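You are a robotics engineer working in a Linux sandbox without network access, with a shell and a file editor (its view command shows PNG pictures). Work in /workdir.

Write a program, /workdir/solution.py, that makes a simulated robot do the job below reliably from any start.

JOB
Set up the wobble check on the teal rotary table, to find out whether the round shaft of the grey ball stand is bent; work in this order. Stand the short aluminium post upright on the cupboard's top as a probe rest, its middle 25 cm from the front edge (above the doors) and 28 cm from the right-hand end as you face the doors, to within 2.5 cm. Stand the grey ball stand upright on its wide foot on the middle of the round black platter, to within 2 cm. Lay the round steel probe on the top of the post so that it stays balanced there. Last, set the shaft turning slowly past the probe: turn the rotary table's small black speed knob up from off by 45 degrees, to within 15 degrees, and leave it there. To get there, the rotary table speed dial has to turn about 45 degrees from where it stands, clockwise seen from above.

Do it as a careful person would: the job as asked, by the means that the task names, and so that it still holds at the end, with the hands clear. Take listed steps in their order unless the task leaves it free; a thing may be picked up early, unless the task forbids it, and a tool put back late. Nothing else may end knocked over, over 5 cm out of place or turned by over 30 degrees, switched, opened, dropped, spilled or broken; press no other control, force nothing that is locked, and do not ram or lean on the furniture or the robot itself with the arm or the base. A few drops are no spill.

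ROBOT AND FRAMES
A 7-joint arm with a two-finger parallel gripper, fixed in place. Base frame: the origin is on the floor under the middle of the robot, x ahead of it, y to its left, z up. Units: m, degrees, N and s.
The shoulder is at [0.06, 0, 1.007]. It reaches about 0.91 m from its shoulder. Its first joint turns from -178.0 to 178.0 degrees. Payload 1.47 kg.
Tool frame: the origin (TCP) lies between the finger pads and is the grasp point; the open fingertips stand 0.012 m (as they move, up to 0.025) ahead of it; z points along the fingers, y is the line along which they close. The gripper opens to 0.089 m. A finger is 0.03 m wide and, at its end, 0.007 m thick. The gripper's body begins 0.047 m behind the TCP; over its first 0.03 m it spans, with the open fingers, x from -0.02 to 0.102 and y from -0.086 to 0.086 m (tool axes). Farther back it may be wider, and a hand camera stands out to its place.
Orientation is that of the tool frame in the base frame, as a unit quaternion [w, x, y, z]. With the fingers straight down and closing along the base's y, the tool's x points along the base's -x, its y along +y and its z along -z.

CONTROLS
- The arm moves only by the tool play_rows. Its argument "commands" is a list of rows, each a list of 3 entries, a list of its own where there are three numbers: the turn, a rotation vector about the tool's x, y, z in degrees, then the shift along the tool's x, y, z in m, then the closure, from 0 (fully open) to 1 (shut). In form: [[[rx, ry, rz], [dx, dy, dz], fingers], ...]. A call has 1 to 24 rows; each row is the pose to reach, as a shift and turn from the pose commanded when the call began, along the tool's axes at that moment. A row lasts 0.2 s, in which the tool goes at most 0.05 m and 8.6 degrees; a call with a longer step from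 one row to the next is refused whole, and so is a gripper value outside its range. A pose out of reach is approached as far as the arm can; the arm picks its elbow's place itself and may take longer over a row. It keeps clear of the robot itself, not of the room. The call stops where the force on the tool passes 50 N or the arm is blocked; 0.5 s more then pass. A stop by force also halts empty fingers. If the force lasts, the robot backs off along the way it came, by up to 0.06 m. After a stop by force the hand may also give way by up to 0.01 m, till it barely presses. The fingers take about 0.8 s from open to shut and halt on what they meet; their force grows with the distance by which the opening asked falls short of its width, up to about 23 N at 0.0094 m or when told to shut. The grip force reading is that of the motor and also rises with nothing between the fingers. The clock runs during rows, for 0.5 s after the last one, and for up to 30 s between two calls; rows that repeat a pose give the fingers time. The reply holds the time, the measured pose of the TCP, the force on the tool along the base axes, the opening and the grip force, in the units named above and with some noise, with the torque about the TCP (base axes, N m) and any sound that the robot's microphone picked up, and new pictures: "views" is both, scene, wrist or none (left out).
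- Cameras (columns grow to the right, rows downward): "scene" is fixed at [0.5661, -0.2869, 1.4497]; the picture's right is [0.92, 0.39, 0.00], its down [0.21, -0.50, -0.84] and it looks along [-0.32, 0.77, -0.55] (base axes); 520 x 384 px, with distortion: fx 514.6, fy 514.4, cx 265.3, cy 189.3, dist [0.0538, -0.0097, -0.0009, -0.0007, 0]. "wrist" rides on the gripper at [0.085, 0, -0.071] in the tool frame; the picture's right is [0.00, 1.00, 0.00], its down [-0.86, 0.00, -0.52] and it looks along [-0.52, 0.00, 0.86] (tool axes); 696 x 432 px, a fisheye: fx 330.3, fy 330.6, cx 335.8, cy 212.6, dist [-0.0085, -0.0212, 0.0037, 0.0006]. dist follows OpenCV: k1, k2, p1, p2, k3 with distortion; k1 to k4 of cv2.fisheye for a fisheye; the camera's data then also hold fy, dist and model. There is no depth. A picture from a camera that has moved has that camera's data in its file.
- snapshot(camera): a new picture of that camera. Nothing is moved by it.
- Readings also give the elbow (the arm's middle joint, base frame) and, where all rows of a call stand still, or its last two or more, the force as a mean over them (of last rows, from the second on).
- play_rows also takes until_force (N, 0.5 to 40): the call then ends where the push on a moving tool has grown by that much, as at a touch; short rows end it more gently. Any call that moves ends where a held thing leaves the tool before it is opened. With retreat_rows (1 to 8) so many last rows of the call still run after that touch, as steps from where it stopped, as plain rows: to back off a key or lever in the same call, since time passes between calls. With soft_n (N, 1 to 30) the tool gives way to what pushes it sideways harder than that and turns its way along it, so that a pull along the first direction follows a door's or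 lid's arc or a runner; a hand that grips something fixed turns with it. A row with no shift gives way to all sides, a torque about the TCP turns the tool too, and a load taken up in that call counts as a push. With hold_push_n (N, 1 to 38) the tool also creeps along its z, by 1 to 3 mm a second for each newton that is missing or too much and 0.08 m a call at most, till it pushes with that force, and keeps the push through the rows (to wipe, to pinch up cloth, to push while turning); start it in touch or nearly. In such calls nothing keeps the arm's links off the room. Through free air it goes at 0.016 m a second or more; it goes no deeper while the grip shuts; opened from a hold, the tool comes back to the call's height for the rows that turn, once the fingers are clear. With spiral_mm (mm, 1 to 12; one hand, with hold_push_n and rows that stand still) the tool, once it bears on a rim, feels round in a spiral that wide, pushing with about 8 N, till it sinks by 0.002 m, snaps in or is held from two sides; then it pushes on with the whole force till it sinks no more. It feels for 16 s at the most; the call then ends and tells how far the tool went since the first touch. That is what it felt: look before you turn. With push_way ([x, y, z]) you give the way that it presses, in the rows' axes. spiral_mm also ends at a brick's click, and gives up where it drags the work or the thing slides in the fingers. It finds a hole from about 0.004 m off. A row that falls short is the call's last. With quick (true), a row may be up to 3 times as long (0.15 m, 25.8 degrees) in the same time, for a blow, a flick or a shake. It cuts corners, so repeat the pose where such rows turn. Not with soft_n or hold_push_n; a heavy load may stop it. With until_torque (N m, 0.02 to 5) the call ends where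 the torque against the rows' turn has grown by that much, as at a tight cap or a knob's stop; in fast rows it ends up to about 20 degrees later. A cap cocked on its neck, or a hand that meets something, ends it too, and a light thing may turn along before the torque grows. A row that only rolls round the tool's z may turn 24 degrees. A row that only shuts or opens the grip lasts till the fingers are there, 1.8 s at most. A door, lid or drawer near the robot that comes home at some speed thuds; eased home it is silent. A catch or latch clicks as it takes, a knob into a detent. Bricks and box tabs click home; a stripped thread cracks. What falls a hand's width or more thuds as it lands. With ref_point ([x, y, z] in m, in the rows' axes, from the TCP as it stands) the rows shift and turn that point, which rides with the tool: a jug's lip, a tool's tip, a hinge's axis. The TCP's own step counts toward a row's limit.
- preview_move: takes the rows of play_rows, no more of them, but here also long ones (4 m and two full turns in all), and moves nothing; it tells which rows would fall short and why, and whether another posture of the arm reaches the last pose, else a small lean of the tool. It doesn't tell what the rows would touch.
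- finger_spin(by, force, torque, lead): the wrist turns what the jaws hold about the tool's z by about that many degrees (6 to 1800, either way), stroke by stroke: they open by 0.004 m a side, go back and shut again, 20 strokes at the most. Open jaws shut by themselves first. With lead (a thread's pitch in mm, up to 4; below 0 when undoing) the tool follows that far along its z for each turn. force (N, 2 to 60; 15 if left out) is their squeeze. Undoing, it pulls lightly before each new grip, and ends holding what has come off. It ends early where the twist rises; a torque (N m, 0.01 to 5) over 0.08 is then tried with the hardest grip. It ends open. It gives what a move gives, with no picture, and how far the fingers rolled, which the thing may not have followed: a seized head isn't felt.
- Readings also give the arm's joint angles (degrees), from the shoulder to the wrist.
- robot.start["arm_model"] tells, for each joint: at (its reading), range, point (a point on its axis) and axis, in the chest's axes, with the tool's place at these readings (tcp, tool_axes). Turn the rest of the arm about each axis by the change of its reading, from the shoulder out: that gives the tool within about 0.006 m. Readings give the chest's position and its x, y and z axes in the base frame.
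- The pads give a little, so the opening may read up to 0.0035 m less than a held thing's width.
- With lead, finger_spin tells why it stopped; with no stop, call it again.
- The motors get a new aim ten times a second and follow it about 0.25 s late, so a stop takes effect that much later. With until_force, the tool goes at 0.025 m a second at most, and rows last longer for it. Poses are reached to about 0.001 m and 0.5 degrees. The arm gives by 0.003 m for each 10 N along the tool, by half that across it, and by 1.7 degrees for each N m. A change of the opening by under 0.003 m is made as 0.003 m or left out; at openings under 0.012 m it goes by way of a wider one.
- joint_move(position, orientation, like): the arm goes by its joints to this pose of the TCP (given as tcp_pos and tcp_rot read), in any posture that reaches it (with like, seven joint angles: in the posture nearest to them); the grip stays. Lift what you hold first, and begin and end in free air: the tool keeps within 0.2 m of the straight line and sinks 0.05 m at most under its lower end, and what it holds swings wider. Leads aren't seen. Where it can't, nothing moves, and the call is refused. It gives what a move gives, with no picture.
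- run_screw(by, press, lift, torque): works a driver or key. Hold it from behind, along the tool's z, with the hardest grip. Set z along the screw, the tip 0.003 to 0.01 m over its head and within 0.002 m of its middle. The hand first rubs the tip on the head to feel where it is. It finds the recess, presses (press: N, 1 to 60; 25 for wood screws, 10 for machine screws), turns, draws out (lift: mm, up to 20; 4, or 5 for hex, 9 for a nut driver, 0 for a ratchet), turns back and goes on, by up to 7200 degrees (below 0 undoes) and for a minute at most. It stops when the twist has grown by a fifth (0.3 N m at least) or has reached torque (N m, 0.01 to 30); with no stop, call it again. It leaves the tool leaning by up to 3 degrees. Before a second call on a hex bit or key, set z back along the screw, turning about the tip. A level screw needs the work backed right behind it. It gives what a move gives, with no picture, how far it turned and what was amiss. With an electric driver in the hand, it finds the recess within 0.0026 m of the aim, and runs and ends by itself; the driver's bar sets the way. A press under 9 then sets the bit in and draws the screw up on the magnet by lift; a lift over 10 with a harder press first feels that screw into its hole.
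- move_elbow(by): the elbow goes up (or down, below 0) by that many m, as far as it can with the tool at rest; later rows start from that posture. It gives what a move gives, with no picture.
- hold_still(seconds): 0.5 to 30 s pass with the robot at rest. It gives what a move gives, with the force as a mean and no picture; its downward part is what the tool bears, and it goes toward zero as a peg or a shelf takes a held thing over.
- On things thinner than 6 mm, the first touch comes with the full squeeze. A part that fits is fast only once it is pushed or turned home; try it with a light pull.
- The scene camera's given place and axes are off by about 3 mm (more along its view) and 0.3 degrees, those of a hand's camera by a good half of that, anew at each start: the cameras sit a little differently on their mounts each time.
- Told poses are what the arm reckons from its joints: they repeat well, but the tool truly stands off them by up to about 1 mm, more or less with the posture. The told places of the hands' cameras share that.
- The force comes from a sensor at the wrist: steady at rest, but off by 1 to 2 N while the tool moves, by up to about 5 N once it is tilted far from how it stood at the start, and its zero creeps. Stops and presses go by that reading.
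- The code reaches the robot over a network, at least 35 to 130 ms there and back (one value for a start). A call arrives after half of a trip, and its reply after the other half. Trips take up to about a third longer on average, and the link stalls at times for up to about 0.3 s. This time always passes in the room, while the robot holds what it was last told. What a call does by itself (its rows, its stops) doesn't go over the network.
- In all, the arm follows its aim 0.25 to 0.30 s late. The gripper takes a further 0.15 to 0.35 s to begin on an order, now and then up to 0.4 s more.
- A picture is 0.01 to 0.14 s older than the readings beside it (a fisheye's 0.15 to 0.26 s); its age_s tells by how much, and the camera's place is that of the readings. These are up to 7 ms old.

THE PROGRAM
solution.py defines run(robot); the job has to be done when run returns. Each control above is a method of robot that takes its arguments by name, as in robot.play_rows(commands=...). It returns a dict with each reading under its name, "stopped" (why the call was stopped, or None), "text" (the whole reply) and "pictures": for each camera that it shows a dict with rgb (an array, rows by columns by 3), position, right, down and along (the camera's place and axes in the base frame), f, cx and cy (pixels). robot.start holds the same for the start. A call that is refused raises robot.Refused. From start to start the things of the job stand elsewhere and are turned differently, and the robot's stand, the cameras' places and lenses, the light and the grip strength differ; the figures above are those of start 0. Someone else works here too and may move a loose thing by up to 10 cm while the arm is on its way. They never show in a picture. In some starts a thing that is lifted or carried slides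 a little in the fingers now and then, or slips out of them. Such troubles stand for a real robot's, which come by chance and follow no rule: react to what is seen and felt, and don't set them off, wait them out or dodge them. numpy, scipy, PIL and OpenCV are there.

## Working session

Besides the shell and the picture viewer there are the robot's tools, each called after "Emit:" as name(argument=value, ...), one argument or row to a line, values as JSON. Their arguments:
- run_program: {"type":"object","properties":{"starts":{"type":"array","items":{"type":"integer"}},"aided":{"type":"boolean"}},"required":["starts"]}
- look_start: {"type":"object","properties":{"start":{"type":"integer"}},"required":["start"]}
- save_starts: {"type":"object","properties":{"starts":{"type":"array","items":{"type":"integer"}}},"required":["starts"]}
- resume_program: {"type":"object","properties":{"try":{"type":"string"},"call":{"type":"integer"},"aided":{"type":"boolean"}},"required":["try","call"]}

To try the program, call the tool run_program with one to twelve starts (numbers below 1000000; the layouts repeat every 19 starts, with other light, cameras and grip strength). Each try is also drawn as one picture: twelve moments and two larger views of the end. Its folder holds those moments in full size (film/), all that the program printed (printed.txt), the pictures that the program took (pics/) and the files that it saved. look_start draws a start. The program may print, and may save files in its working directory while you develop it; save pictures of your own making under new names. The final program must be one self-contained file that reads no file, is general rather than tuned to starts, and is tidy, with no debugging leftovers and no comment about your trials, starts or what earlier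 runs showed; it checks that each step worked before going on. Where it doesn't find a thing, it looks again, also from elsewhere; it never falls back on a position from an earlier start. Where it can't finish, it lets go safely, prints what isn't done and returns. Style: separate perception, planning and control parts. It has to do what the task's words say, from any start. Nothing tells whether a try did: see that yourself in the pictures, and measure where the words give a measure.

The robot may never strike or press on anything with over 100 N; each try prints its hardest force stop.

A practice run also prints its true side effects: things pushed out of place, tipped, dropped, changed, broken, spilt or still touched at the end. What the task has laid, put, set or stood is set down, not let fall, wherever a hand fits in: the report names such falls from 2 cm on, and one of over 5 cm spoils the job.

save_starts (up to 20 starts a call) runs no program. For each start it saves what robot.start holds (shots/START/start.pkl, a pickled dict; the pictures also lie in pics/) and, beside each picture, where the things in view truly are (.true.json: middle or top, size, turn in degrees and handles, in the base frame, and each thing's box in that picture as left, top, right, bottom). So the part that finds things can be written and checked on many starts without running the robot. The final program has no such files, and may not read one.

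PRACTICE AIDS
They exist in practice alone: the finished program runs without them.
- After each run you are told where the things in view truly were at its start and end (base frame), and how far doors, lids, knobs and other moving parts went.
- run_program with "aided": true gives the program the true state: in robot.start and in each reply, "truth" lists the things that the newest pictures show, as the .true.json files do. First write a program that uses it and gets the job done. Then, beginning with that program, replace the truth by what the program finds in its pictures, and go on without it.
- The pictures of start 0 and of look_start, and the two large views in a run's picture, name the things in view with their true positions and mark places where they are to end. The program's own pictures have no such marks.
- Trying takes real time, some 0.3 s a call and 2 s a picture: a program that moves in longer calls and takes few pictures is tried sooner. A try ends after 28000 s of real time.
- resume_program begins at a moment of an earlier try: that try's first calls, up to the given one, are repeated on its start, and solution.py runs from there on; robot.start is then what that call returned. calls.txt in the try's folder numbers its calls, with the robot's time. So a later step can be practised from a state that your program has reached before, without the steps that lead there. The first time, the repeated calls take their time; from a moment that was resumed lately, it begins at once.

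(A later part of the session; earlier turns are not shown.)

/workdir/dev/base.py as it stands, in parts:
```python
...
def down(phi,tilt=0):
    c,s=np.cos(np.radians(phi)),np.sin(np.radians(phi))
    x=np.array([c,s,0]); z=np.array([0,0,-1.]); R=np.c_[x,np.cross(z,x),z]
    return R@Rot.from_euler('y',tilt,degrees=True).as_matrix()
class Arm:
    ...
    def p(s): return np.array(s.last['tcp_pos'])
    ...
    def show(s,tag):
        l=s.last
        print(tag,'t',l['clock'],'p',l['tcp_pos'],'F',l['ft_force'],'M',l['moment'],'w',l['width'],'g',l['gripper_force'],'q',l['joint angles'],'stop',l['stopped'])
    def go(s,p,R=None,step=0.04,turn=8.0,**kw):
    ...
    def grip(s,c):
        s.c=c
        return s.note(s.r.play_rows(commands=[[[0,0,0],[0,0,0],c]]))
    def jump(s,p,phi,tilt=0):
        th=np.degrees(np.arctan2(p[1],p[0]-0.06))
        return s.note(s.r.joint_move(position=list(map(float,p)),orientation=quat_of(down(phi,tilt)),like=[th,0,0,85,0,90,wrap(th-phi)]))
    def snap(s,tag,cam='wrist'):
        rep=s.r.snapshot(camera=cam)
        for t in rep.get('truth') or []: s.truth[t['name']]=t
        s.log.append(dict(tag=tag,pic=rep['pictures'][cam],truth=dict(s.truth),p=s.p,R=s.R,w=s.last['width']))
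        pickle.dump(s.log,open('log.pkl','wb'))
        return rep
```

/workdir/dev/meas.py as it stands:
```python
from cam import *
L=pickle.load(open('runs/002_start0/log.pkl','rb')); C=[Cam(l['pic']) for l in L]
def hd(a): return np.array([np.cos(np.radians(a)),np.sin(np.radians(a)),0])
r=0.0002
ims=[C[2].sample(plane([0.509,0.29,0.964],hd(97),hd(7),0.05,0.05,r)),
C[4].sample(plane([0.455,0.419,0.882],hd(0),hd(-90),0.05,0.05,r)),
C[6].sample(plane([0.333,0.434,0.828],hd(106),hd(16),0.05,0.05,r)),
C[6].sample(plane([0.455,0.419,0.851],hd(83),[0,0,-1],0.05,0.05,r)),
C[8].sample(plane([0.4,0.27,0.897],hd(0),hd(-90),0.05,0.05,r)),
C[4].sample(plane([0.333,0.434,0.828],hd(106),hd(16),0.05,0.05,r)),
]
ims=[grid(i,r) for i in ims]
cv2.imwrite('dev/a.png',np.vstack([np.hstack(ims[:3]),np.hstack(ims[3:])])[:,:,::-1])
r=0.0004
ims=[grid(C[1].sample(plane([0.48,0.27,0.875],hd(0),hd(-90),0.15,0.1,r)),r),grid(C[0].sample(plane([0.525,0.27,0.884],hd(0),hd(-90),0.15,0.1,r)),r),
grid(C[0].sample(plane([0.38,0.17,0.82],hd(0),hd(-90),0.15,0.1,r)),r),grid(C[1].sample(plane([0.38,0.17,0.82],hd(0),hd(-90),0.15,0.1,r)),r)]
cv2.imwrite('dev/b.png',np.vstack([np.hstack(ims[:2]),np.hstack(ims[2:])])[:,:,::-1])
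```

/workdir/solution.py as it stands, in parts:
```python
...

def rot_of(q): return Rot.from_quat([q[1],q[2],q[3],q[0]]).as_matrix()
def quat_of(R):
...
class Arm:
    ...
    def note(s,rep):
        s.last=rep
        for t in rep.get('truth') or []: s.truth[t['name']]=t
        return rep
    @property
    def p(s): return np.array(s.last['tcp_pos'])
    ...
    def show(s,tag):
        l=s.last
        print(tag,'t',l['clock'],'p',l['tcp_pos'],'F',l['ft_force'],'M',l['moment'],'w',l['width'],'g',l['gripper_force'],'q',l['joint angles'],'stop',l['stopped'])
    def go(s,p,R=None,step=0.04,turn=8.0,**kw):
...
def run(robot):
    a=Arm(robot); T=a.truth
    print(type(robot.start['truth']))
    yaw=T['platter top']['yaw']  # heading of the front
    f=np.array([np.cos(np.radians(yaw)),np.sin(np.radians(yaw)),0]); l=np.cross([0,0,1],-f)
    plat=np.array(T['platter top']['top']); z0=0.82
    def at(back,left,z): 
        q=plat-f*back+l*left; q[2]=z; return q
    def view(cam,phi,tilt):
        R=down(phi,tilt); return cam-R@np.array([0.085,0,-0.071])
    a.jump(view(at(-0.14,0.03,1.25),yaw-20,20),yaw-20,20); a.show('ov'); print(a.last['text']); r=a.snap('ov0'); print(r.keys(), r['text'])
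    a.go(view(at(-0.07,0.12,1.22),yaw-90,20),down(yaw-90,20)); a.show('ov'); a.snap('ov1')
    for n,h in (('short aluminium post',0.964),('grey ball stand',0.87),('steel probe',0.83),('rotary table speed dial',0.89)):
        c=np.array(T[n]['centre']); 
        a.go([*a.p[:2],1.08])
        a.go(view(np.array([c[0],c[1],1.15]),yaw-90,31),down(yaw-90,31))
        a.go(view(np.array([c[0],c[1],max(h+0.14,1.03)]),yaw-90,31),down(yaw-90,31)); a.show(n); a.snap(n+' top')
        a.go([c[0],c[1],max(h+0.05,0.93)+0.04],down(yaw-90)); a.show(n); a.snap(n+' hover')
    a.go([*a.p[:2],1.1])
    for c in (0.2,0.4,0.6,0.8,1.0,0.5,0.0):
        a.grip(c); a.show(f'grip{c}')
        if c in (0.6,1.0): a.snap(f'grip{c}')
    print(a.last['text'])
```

View /workdir/dev/a.png

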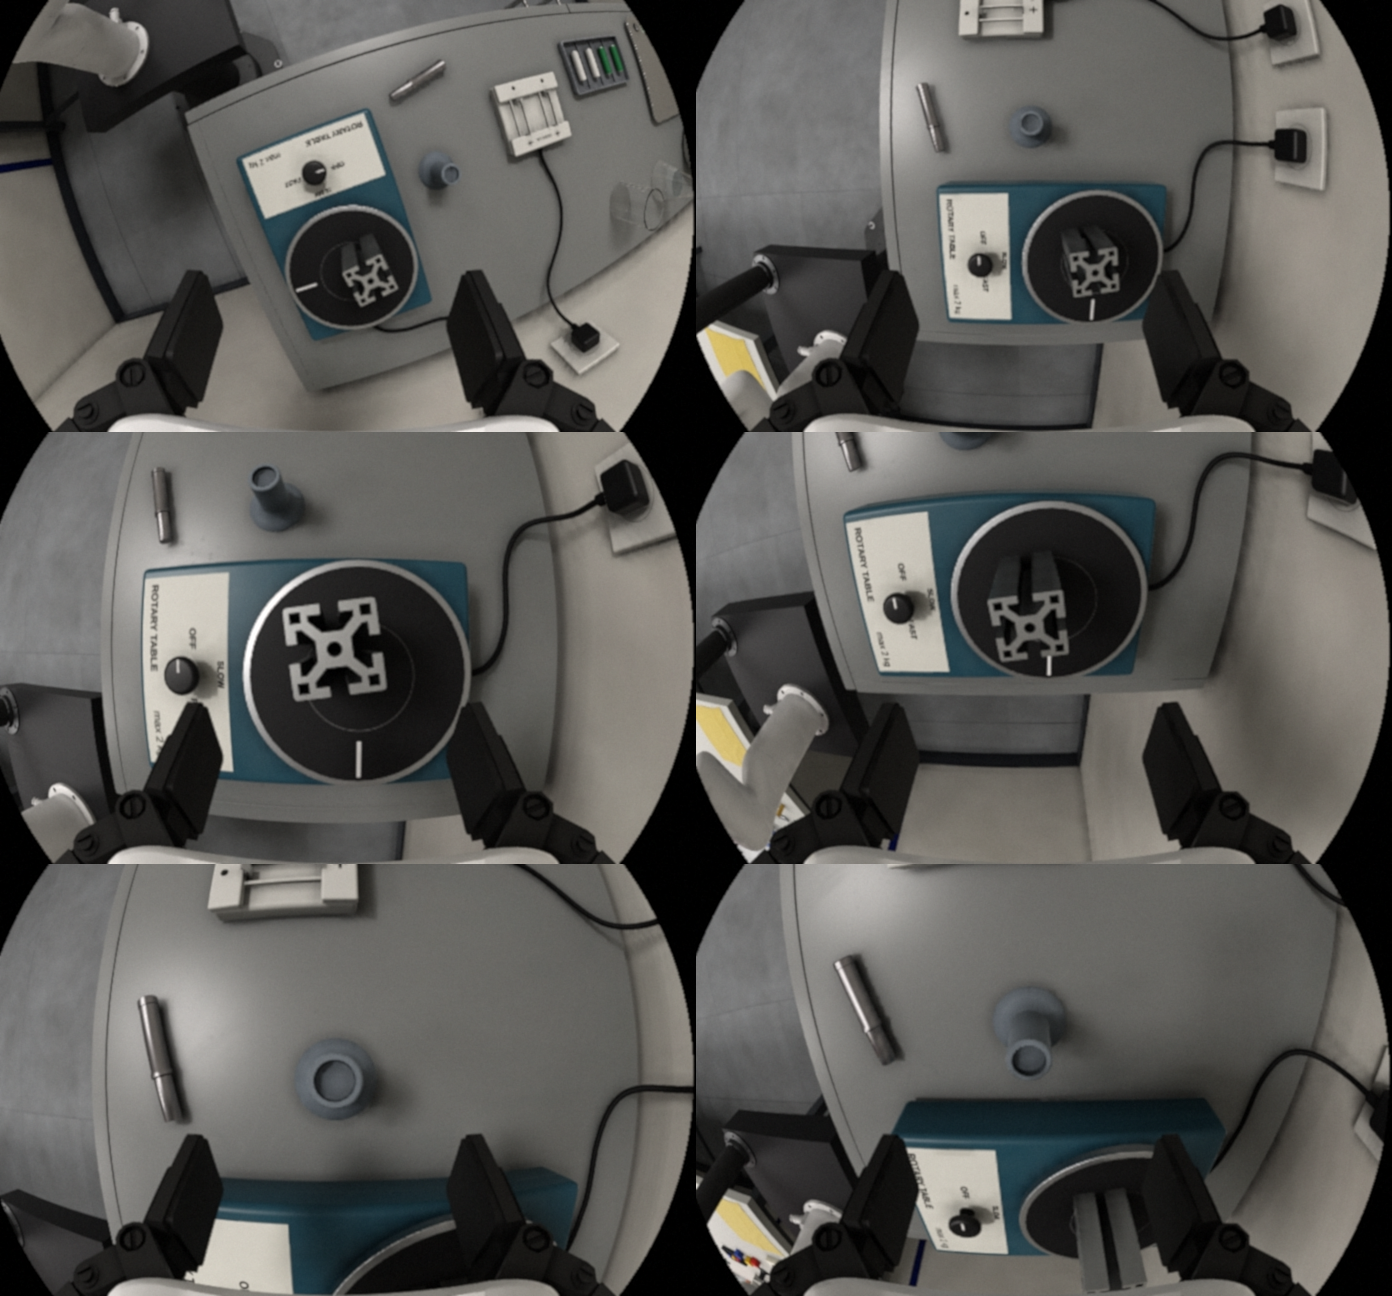

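View /workdir/dev/b.png

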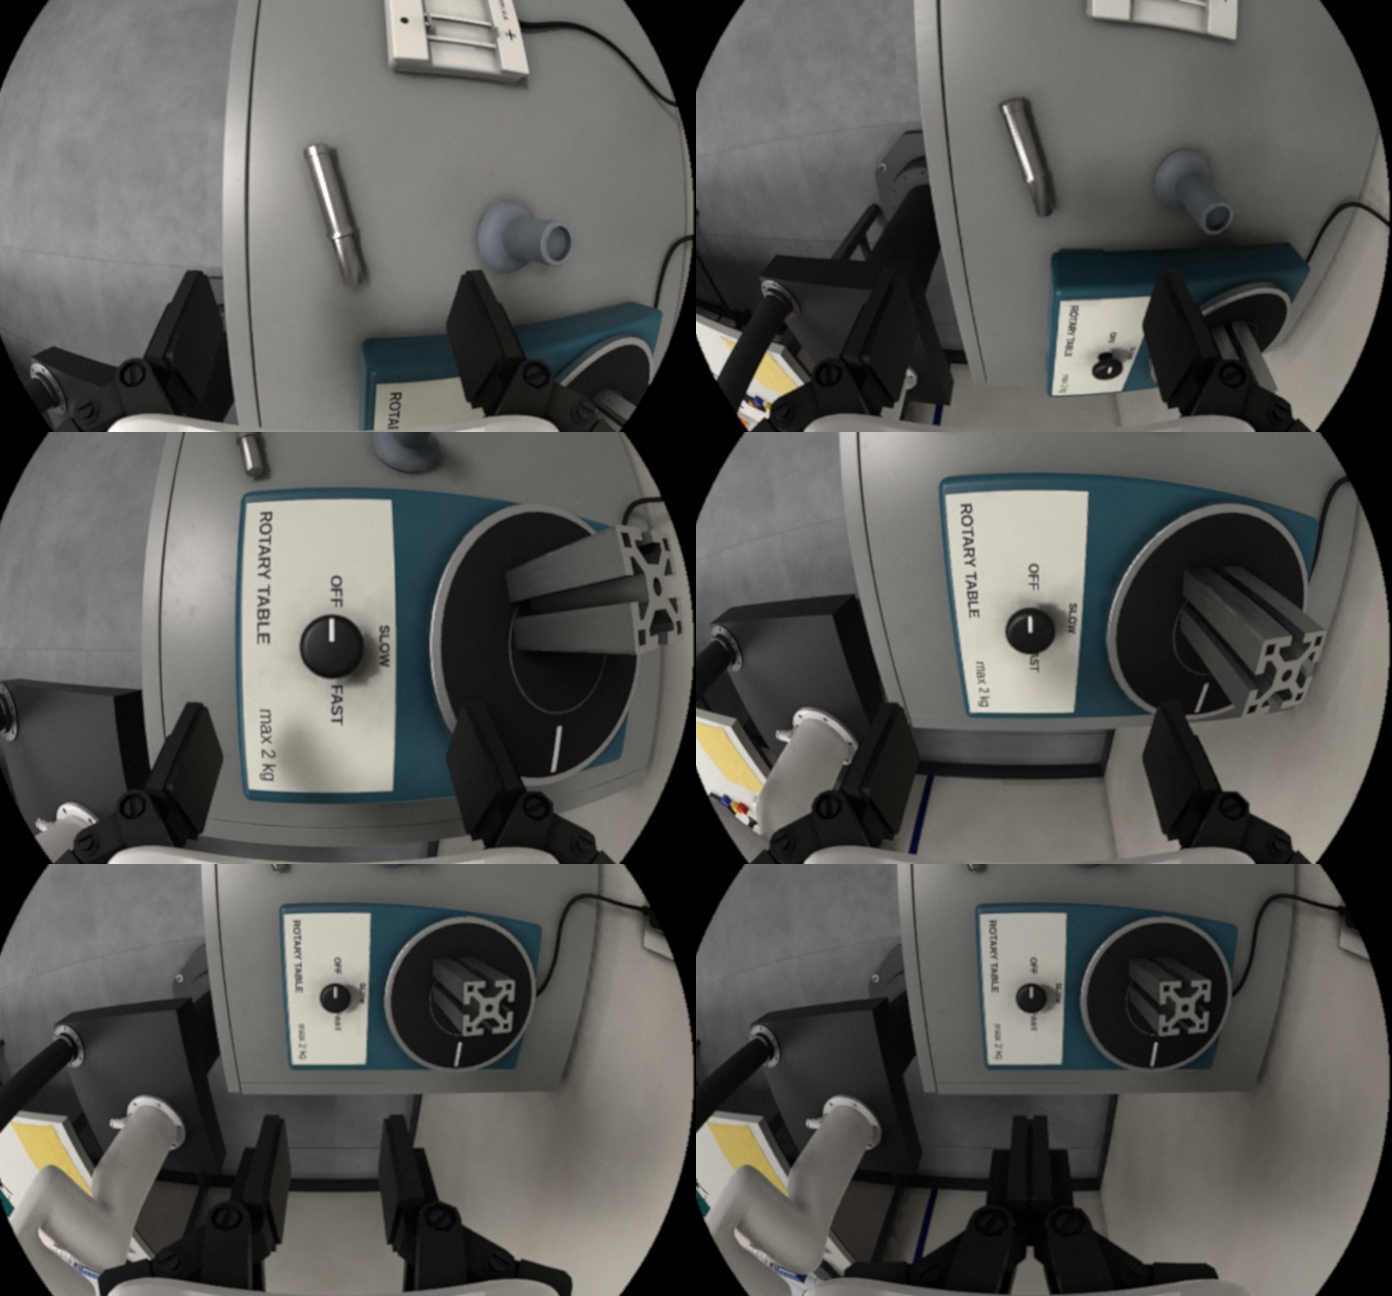

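```bash
cd /workdir && python3 dev/meas.py && echo ok
```

```text
ok
```

View /workdir/dev/a.png

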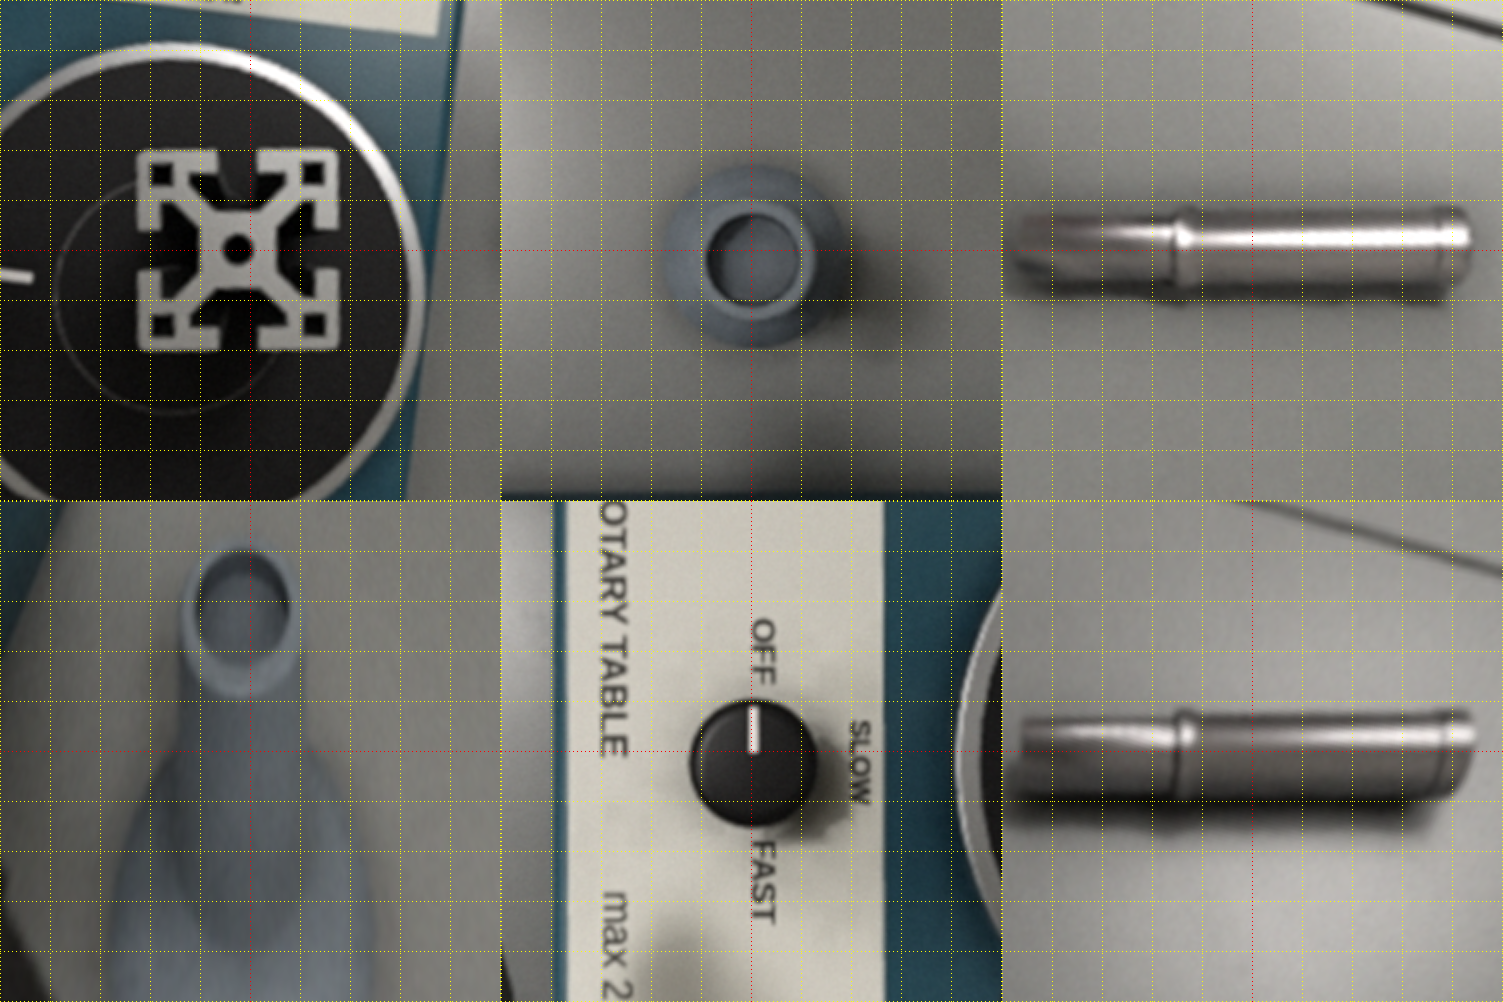

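View /workdir/dev/b.png

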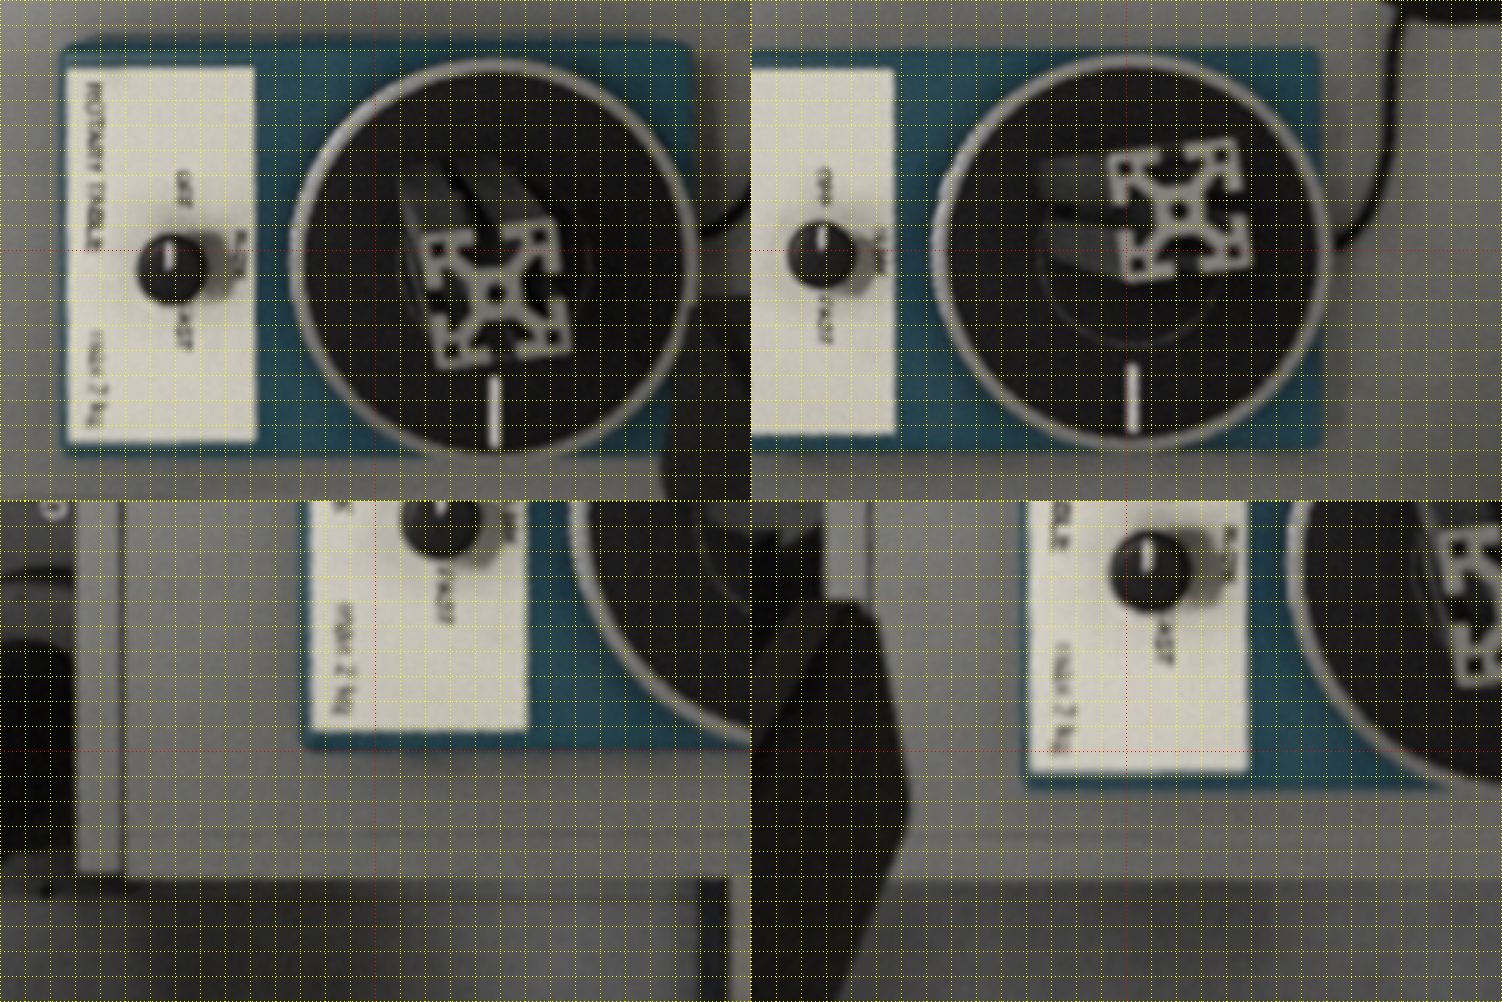

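```bash
cd /workdir && cat dev/base.py > solution.py && cat >> solution.py <<'E'

def hd(a): return np.array([np.cos(np.radians(a)),np.sin(np.radians(a)),0])
def clo(w): return float(np.clip(1-w/0.089,0,1))
def run(robot):
    a=Arm(robot); T=a.truth
    yaw=T['platter top']['yaw']
    f=hd(yaw); l=np.cross([0,0,1],-f); side=yaw-90
    plat=np.array(T['platter top']['top']); z0=0.82
    def at(back,left,z): 
        q=plat-f*back+l*left; q[2]=z; return q
    def view(cam,phi,tilt):
        R=down(phi,tilt); return cam-R@np.array([0.085,0,-0.071])
    def tr(n): print('   TRUTH',n,T[n]['centre'],T[n].get('yaw'),T[n].get('tilt'))
    N=['short aluminium post','grey ball stand','steel probe']
    for n in N: tr(n)
    a.jump(view(at(-0.22,-0.05,1.22),yaw-20,20),yaw-20,20); a.snap('ov0')
    a.go(view(at(-0.10,0.16,1.22),side,25),down(side,25)); a.snap('ov1')
    for n in N: tr(n)
    def pick(n,zt,hover,w0,period,off):
        for k in range(4):
            c=np.array(T[n]['centre'])
            phi=side if period is None else side+((T[n]['yaw']+off-side+period/2)%period-period/2)
            a.c=0
            a.go([c[0],c[1],hover],down(phi)); a.snap(n+' hover'); tr(n)
            if np.linalg.norm(np.array(T[n]['centre'])-c)<0.004: break
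            print('MOVED')
        a.grip(clo(w0))
        zt=T[n]['foot_top_z'][0]+zt
        a.go([c[0],c[1],zt+0.04],down(phi)); a.snap(n+' low'); tr(n)
        a.go([c[0],c[1],zt],down(phi),step=0.005,until_force=8); a.show('down')
        a.grip(1.0); a.show('grip'); a.snap(n+' gripped'); tr(n)
        a.go(a.p+[0,0,0.03],step=0.015); a.show('lift'); a.snap(n+' lifted'); tr(n)
    def put(n,xy,z,phi,zc,w0):
        a.go([*a.p[:2],zc],step=0.02); a.show('up')
        a.go([xy[0],xy[1],zc],down(phi),step=0.02,turn=5); a.show('over')
        a.go([xy[0],xy[1],z+0.01],down(phi),step=0.02); a.show('near'); a.snap(n+' near'); tr(n)
        a.go([xy[0],xy[1],z-0.006],down(phi),step=0.0008,until_force=3); a.show('touch'); print(a.last['text'][:200])
        a.grip(clo(a.last['width']+0.006)); a.show('open')
        a.grip(clo(w0)); a.snap(n+' released'); tr(n)
        a.go(a.p+[0,0,0.08],step=0.015); a.snap(n+' after'); tr(n)
    pick(N[0],0.055,1.04,0.07,90,0)
    goal=at(0.005,0.13,0)
    put(N[0],goal,z0+0.055,side,0.97,0.06)
    a.go([*a.p[:2],0.97])
    pick(N[1],0.054,0.96,0.05,None,0)
    put(N[1],plat,0.884+0.054,side,0.98,0.05)
    pick(N[2],0.027,0.96,0.04,180,0) if a.go([*T[N[2]]['centre'][:2],1.02]) else 0
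    put(N[2],np.array(T[N[0]]['centre']),0.9+0.027,side,0.96,0.04)
    k=np.array(T['rotary table speed dial']['centre'])
    phi=yaw-10
    a.go([*a.p[:2],1.02])
    a.go([k[0],k[1],1.02],down(phi)); a.c=clo(0.05)
    a.go([k[0],k[1],0.96],down(phi)); a.snap('knob hover')
    a.go([k[0],k[1],0.904],down(phi),step=0.005,until_force=8); a.show('down')
    a.grip(1.0); a.show('grip'); a.snap('knob grip')
    a.go(a.p,down(phi-45),turn=4); a.show('turn'); print(a.last['text'])
    a.grip(clo(0.05)); a.go(a.p+[0,0,0.06]); a.snap('knob after'); print(T['rotary table speed dial'])
    a.go(view(at(-0.10,0.16,1.22),side,25),down(side,25)); a.snap('end')
    for n in N: tr(n)
E
```

```text
(no output)
```

Emit:
run_program(
  starts=[0],
  aided=true,
)

```text
start 0: the program ran to its end; ended at 94 s after 79 calls; force stops 0; side effects: none; picture: runs/003_start0/film.png
truly, at the start (base frame, m): short aluminium post middle [0.509, 0.29, 0.924], turned 97.0 degrees; side cupboard top top [0.506, 0.77, 0.82], turned -90.0 degrees; grey ball stand middle [0.455, 0.419, 0.851], turned 151.0 degrees; platter top top [0.525, 0.27, 0.884], turned 180.0 degrees; steel probe middle [0.333, 0.434, 0.828], turned 106.0 degrees; short post top top [0.509, 0.29, 0.964], turned 85.0 degrees; rotary table speed dial middle [0.4, 0.27, 0.887], turned to 0.0 degrees (shut 0.0, open 180.0)
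truly, at the end (base frame, m): short aluminium post middle [0.53, 0.401, 0.86], turned 90.0 degrees; side cupboard top top [0.506, 0.77, 0.82], turned -90.0 degrees; grey ball stand middle [0.526, 0.27, 0.915], turned 151.0 degrees; platter top top [0.525, 0.27, 0.884], turned 180.0 degrees; steel probe middle [0.529, 0.4, 0.908], turned 90.0 degrees; short post top top [0.53, 0.401, 0.9], turned 78.0 degrees; rotary table speed dial middle [0.4, 0.27, 0.887], turned to 45.0 degrees (shut 0.0, open 180.0); rotary table platter middle [0.525, 0.27, 0.88], turned to -0.1 degrees (shut 0.0, open 360.0); rotary table middle [0.48, 0.27, 0.847], turned -180.0 degrees; rotary table plug middle [0.738, 0.41, 0.95], turned -90.0 degrees; battery charger middle [0.42, 0.59, 0.833], turned 180.0 degrees; rotary table cord middle [0.681, 0.354, 0.845]; charger plug middle [0.738, 0.55, 0.95], turned -90.0 degrees; charger cord middle [0.624, 0.58, 0.84]; white rechargeable battery middle [0.37, 0.722, 0.831], turned 180.0 degrees
truly, parts that move: rotary table speed dial turns from 0 (shut) to 180 (open) degrees: 0 at the start, 0 to 45 on the way, 45 at the end; rotary table platter turns from 0 (shut) to 360 (open) degrees: -0 at the start, -0.1 to -0 on the way, -0.1 at the end; right charger spring contact slides from 0 (shut) to 3 (open) mm: -0 at the start, -0 to -0 on the way, -0 at the end; left charger spring contact slides from 0 (shut) to 3 (open) mm: -0 at the start, -0 to -0 on the way, -0 at the end
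, 0.859] 106.0 1
up t 64.3 p [0.3336, 0.4344, 0.9596] F [0.0, 0.1, -0.9] M [-0.02, 0.0, 0.0] w 0.016 g 23.1 q [34.3, 9.3, 25.0, 107.9, -4.4, 63.6, -44.9] stop None
over t 66.9 p [0.5299, 0.4009, 0.9608] F [-0.2, -0.1, -0.5] M [0.02, -0.04, -0.01] w 0.016 g 22.9 q [28.5, 30.8, 16.5, 77.2, -8.6, 73.2, -44.7] stop None
near t 67.9 p [0.5299, 0.4011, 0.9359] F [0.0, -0.1, -0.8] M [0.01, 0.0, 0.0] w 0.016 g 22.9 q [28.4, 31.5, 16.4, 80.2, -8.9, 69.6, -44.4] stop None
   TRUTH steel probe [0.53, 0.401, 0.917] 90.0 1
touch t 71.9 p [0.5306, 0.4011, 0.9268] F [-0.1, -0.2, 0.8] M [0.03, 0.0, 0.0] w 0.016 g 22.8 q [28.3, 31.9, 16.3, 81.0, -9.1, 68.3, -44.4] stop stopped in row 17: the force on the tool changed by as much as was asked; the commanded pose now lies on the row's line, as far along as the tool got
clock: 71.9
tcp_pos: [0.5306, 0.4011, 0.9268]
tcp_rot: [-0.001, 0.707, 0.707, 0.0]
ft_force: [-0.1, -0.2, 0.8]
moment: [0.03, 0.0, 0.0]
width: 0.016
gripper_force: 22.8
joint angles: [28.3, 31.9, 16.3
open t 73.1 p [0.5305, 0.4012, 0.9267] F [0.0, 0.0, 0.3] M [-0.02, 0.01, 0.0] w 0.022 g 0.1 q [28.6, 32.1, 16.2, 80.8, -9.5, 68.7, -44.1] stop None
   TRUTH steel probe [0.529, 0.4, 0.908] 90.0 11
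   TRUTH steel probe [0.529, 0.4, 0.908] 90.0 11
down t 84.7 p [0.3998, 0.27, 0.9043] F [0.1, 0.0, 0.4] M [0.0, 0.02, 0.0] w 0.0502 g 0.1 q [16.5, -2.2, 21.8, 130.0, 1.0, 52.4, -132.4] stop None
grip t 86.1 p [0.3998, 0.2701, 0.9041] F [0.4, 1.3, 0.5] M [0.12, 0.0, 0.02] w 0.0277 g 22.9 q [16.5, -2.2, 21.8, 130.1, 1.0, 52.3, -132.1] stop None
turn t 89.2 p [0.3998, 0.2701, 0.9041] F [-0.2, 0.0, 1.5] M [-0.19, 0.23, -0.01] w 0.0277 g 23.1 q [15.8, -2.3, 22.5, 130.3, 1.2, 52.0, -87.4] stop None
clock: 89.2
tcp_pos: [0.3998, 0.2701, 0.9041]
tcp_rot: [0.0, 0.463, 0.887, -0.001]
ft_force: [-0.2, 0.0, 1.5]
moment: [-0.19, 0.23, -0.01]
width: 0.0277
gripper_force: 23.1
joint angles: [15.8, -2.3, 22.5, 130.3, 1.2, 52.0, -87.4]
elbow: [0.0901, 0.029, 1.302]
joints allow a turn about the tool's z of: [260.0, -80.0]
chest position: [-0.0, 0.0001, 1.007]
chest axes: [[1.0, 0.0, 0.0], [0.0, 1.0, 0.0], [0.0, 0.0, 1.0]]
{'name': 'rotary table speed dial', 'centre': [0.4, 0.27, 0.887], 'handles': [[0.4, 0.27, 0.891]], 'moves': 'turns', 'axis': [0.0, 0.0, -1.0], 'pivot': [0.4, 0.27, 0.875], 'now': 45.0, 'shut_open': [0.0, 180.0]}
   TRUTH short aluminium post [0.53, 0.401, 0.86] 90.0 0
   TRUTH grey ball stand [0.526, 0.27, 0.915] 151.0 0
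   TRUTH steel probe [0.529, 0.4, 0.908] 90.0 11
```

```bash
cd /workdir && grep -v -E "^(clock|tcp_|ft_|moment|width|gripper_f|joint|elbow|chest)" runs/003_start0/printed.txt | sed -e 's/ q \[.*\] stop/ stop/' | cut -c1-150 | head -60; cat > dev/sheet.py <<'E'
import pickle,cv2,numpy as np,sys
L=pickle.load(open(sys.argv[1]+'/log.pkl','rb'))
idx=[int(x) for x in sys.argv[2:]] or range(len(L))
ims=[]
for i in idx:
    l=L[i]; im=cv2.resize(l['pic']['rgb'][:,:,::-1],None,fx=0.5,fy=0.5,interpolation=cv2.INTER_AREA); cv2.putText(im,f"{i} {l['tag'][-26:]}",(3,12),0,0.45,(0,255,255),1); ims.append(im)
while len(ims)%4: ims.append(ims[0]*0)
cv2.imwrite('dev/a.png',np.vstack([np.hstack(ims[i:i+4]) for i in range(0,len(ims),4)]))
E
python3 dev/sheet.py runs/003_start0 2 3 4 6 7 8 9 10 11 13 14 15 16 17 18 20 21 22 23 25
```

```text
   TRUTH short aluminium post [0.509, 0.29, 0.924] 97.0 0
   TRUTH grey ball stand [0.455, 0.419, 0.851] 151.0 0
   TRUTH steel probe [0.333, 0.434, 0.828] 106.0 0
   TRUTH short aluminium post [0.509, 0.29, 0.924] 97.0 0
   TRUTH grey ball stand [0.455, 0.419, 0.851] 151.0 0
   TRUTH steel probe [0.333, 0.434, 0.828] 106.0 0
   TRUTH short aluminium post [0.509, 0.29, 0.924] 97.0 0
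   TRUTH short aluminium post [0.509, 0.29, 0.924] 97.0 0
down t 10.8 p [0.5088, 0.2901, 0.9385] F [0.0, 0.2, 0.2] M [-0.03, 0.0, 0.0] w 0.0699 g 0.1 stop None
grip t 12.8 p [0.5087, 0.29, 0.9386] F [-0.3, -0.2, 0.3] M [0.02, 0.0, -0.01] w 0.0399 g 23.0 stop None
   TRUTH short aluminium post [0.509, 0.29, 0.924] 97.0 0
lift t 14.0 p [0.5089, 0.2898, 0.9693] F [0.0, 0.0, -1.1] M [0.0, 0.01, 0.0] w 0.0399 g 22.8 stop None
   TRUTH short aluminium post [0.509, 0.29, 0.954] 97.0 0
up t 14.9 p [0.5089, 0.2899, 0.9698] F [0.0, 0.0, -1.1] M [-0.01, 0.0, 0.0] w 0.0399 g 23.2 stop None
over t 16.7 p [0.5303, 0.3993, 0.9697] F [0.0, 0.0, -0.9] M [0.0, -0.01, 0.0] w 0.0399 g 22.5 stop None
near t 18.3 p [0.5293, 0.4002, 0.8852] F [0.0, -0.1, -1.0] M [0.0, 0.0, 0.0] w 0.0399 g 23.4 stop None
   TRUTH short aluminium post [0.53, 0.4, 0.87] 90.0 0
touch t 22.5 p [0.5299, 0.4012, 0.8748] F [0.1, -0.1, 0.5] M [0.0, -0.04, 0.01] w 0.0399 g 22.5 stop stopped in row 18: the force on the tool changed 
open t 24.1 p [0.5299, 0.4012, 0.8748] F [0.2, -0.2, 0.2] M [0.02, 0.03, 0.0] w 0.0456 g 0.1 stop None
   TRUTH short aluminium post [0.53, 0.401, 0.86] 90.0 0
   TRUTH short aluminium post [0.53, 0.401, 0.86] 90.0 0
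   TRUTH grey ball stand [0.455, 0.419, 0.851] 151.0 0
   TRUTH grey ball stand [0.455, 0.419, 0.851] 151.0 0
down t 34.8 p [0.4543, 0.4187, 0.873] F [0.0, 0.0, 0.2] M [0.0, 0.01, 0.0] w 0.0498 g 0.0 stop None
grip t 36.2 p [0.4543, 0.4188, 0.8731] F [-0.1, -0.1, 0.2] M [0.0, 0.0, 0.0] w 0.0251 g 22.4 stop None
   TRUTH grey ball stand [0.455, 0.419, 0.851] 151.0 0
lift t 37.5 p [0.4546, 0.4193, 0.9043] F [-0.2, -0.2, -0.2] M [0.01, -0.04, -0.01] w 0.0251 g 22.6 stop None
   TRUTH grey ball stand [0.455, 0.419, 0.882] 151.0 0
up t 39.0 p [0.4543, 0.4192, 0.9797] F [-0.3, -0.3, -0.4] M [0.04, -0.03, -0.01] w 0.0251 g 22.8 stop None
over t 41.4 p [0.5256, 0.2697, 0.9792] F [0.1, -0.1, -0.3] M [0.01, 0.01, 0.0] w 0.0251 g 22.8 stop None
near t 42.4 p [0.5245, 0.2702, 0.9486] F [-0.3, -0.2, 0.2] M [0.03, -0.05, 0.01] w 0.0251 g 22.8 stop None
   TRUTH grey ball stand [0.525, 0.27, 0.926] 151.0 1
touch t 46.6 p [0.5253, 0.2701, 0.9374] F [-0.1, 0.0, 0.7] M [-0.01, -0.04, 0.0] w 0.0251 g 23.1 stop stopped in row 18: the force on the tool changed
open t 48.2 p [0.5253, 0.2701, 0.9374] F [-0.2, -0.2, 0.2] M [0.02, -0.02, -0.01] w 0.0312 g 0.1 stop None
   TRUTH grey ball stand [0.526, 0.27, 0.915] 151.0 0
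   TRUTH grey ball stand [0.526, 0.27, 0.915] 151.0 0
   TRUTH steel probe [0.333, 0.434, 0.828] 106.0 0
   TRUTH steel probe [0.333, 0.434, 0.828] 106.0 0
down t 59.9 p [0.3334, 0.4343, 0.8466] F [-0.1, -0.1, 0.3] M [0.01, -0.01, 0.0] w 0.0403 g 0.0 stop None
grip t 61.3 p [0.3334, 0.4343, 0.8467] F [0.1, -0.1, 0.4] M [0.03, -0.01, -0.01] w 0.016 g 22.8 stop None
   TRUTH steel probe [0.334, 0.434, 0.828] 106.0 1
lift t 62.6 p [0.3336, 0.4344, 0.8772] F [-0.1, 0.0, -0.8] M [-0.01, -0.01, -0.01] w 0.016 g 22.7 stop None
   TRUTH steel probe [0.334, 0.434, 0.859] 106.0 1
up t 64.3 p [0.3336, 0.4344, 0.9596] F [0.0, 0.1, -0.9] M [-0.02, 0.0, 0.0] w 0.016 g 23.1 stop None
over t 66.9 p [0.5299, 0.4009, 0.9608] F [-0.2, -0.1, -0.5] M [0.02, -0.04, -0.01] w 0.016 g 22.9 stop None
near t 67.9 p [0.5299, 0.4011, 0.9359] F [0.0, -0.1, -0.8] M [0.01, 0.0, 0.0] w 0.016 g 22.9 stop None
   TRUTH steel probe [0.53, 0.401, 0.917] 90.0 1
touch t 71.9 p [0.5306, 0.4011, 0.9268] F [-0.1, -0.2, 0.8] M [0.03, 0.0, 0.0] w 0.016 g 22.8 stop stopped in row 17: the force on the tool changed by
open t 73.1 p [0.5305, 0.4012, 0.9267] F [0.0, 0.0, 0.3] M [-0.02, 0.01, 0.0] w 0.022 g 0.1 stop None
   TRUTH steel probe [0.529, 0.4, 0.908] 90.0 11
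   TRUTH steel probe [0.529, 0.4, 0.908] 90.0 11
down t 84.7 p [0.3998, 0.27, 0.9043] F [0.1, 0.0, 0.4] M [0.0, 0.02, 0.0] w 0.0502 g 0.1 stop None
grip t 86.1 p [0.3998, 0.2701, 0.9041] F [0.4, 1.3, 0.5] M [0.12, 0.0, 0.02] w 0.0277 g 22.9 stop None
turn t 89.2 p [0.3998, 0.2701, 0.9041] F [-0.2, 0.0, 1.5] M [-0.19, 0.23, -0.01] w 0.0277 g 23.1 stop None
{'name': 'rotary table speed dial', 'centre': [0.4, 0.27, 0.887], 'handles': [[0.4, 0.27, 0.891]], 'moves': 'turns', 'axis': [0.0, 0.0, -1.0], 'pivot'
   TRUTH short aluminium post [0.53, 0.401, 0.86] 90.0 0
   TRUTH grey ball stand [0.526, 0.27, 0.915] 151.0 0
   TRUTH steel probe [0.529, 0.4, 0.908] 90.0 11
```

View /workdir/dev/a.png

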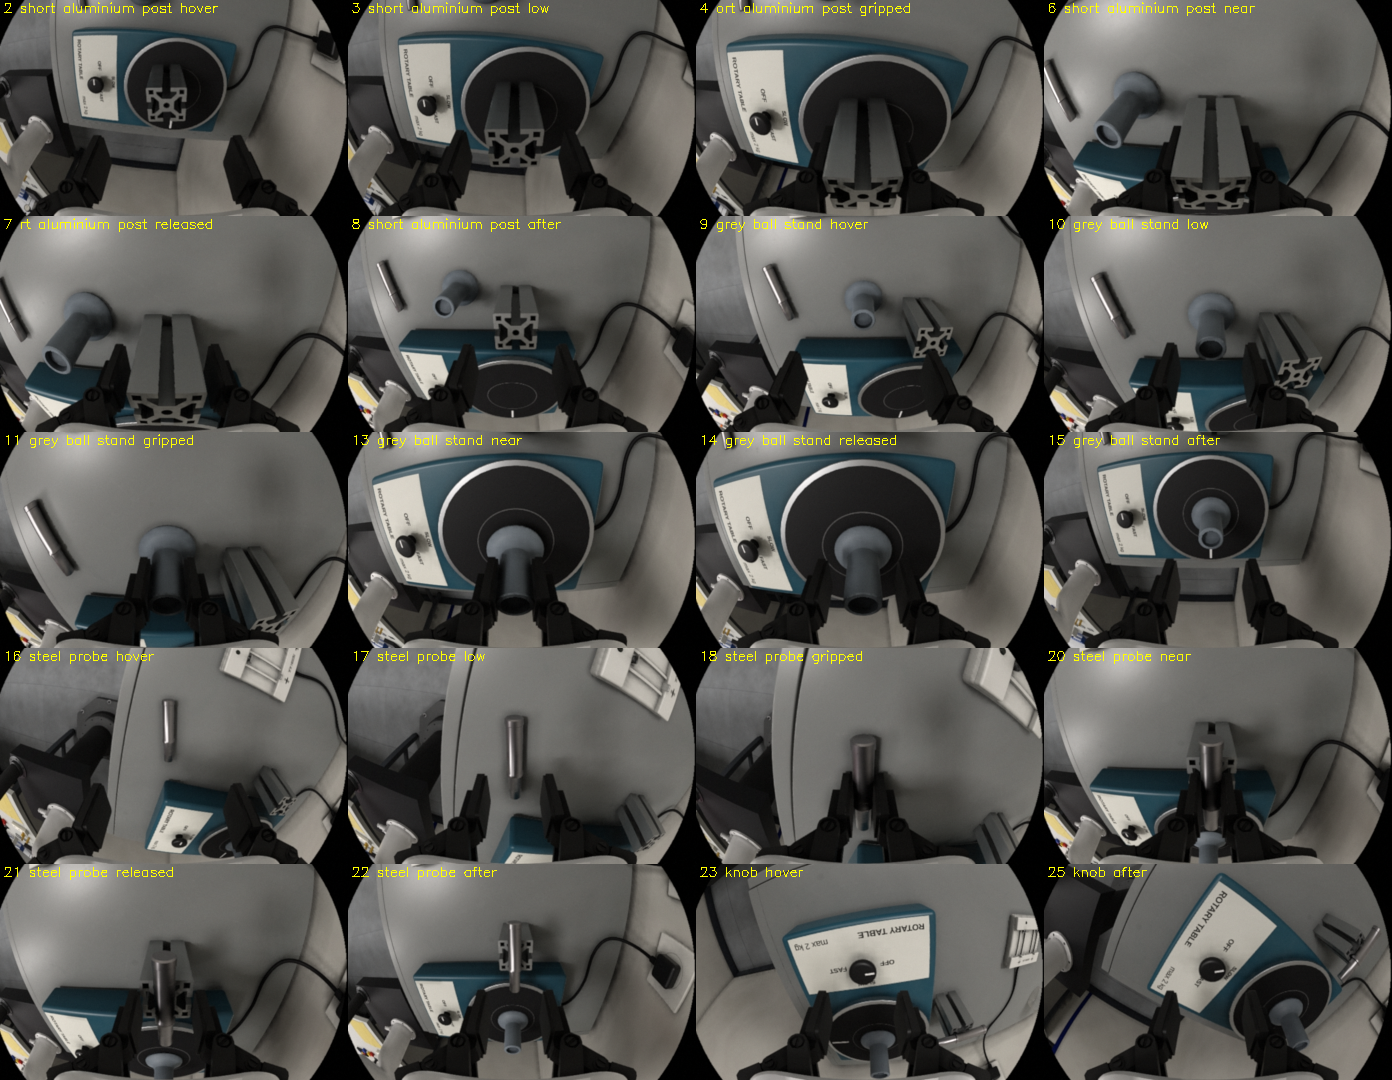

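```bash
cd /workdir && python3 - <<'E'
s=open('solution.py').read()
s=s.replace("def rot_of(q)","_f=open('log.txt','w')\nimport builtins\ndef print(*a): builtins.print(*a,file=_f,flush=True)\ndef rot_of(q)",1)
s=s.replace("; print(a.last['text'][:200])","").replace("; print(a.last['text'])","")
s=s.replace("""'q',l['joint angles'],'stop',l['stopped'])""","""'q',l['joint angles'],'stop',l['stopped'],{k:v for k,v in l.items() if 'sound' in k or 'heard' in k})""")
s=s.replace("""        s.last=rep
""","""        s.last=rep
        extra=set(rep)-{'stopped','text','truth','pictures','clock','tcp_pos','tcp_rot','ft_force','moment','width','gripper_force','joint angles','elbow','chest position','chest axes','arm_model','mean force',"joints allow a turn about the tool's z of"}
        if extra or (rep['stopped'] and 'as much as was asked' not in rep['stopped']): print('EXTRA',{k:rep[k] for k in extra},rep['stopped'])
""")
open('solution.py','w').write(s)
E
cp solution.py dev/aided1.py
```

```text
(no output)
```

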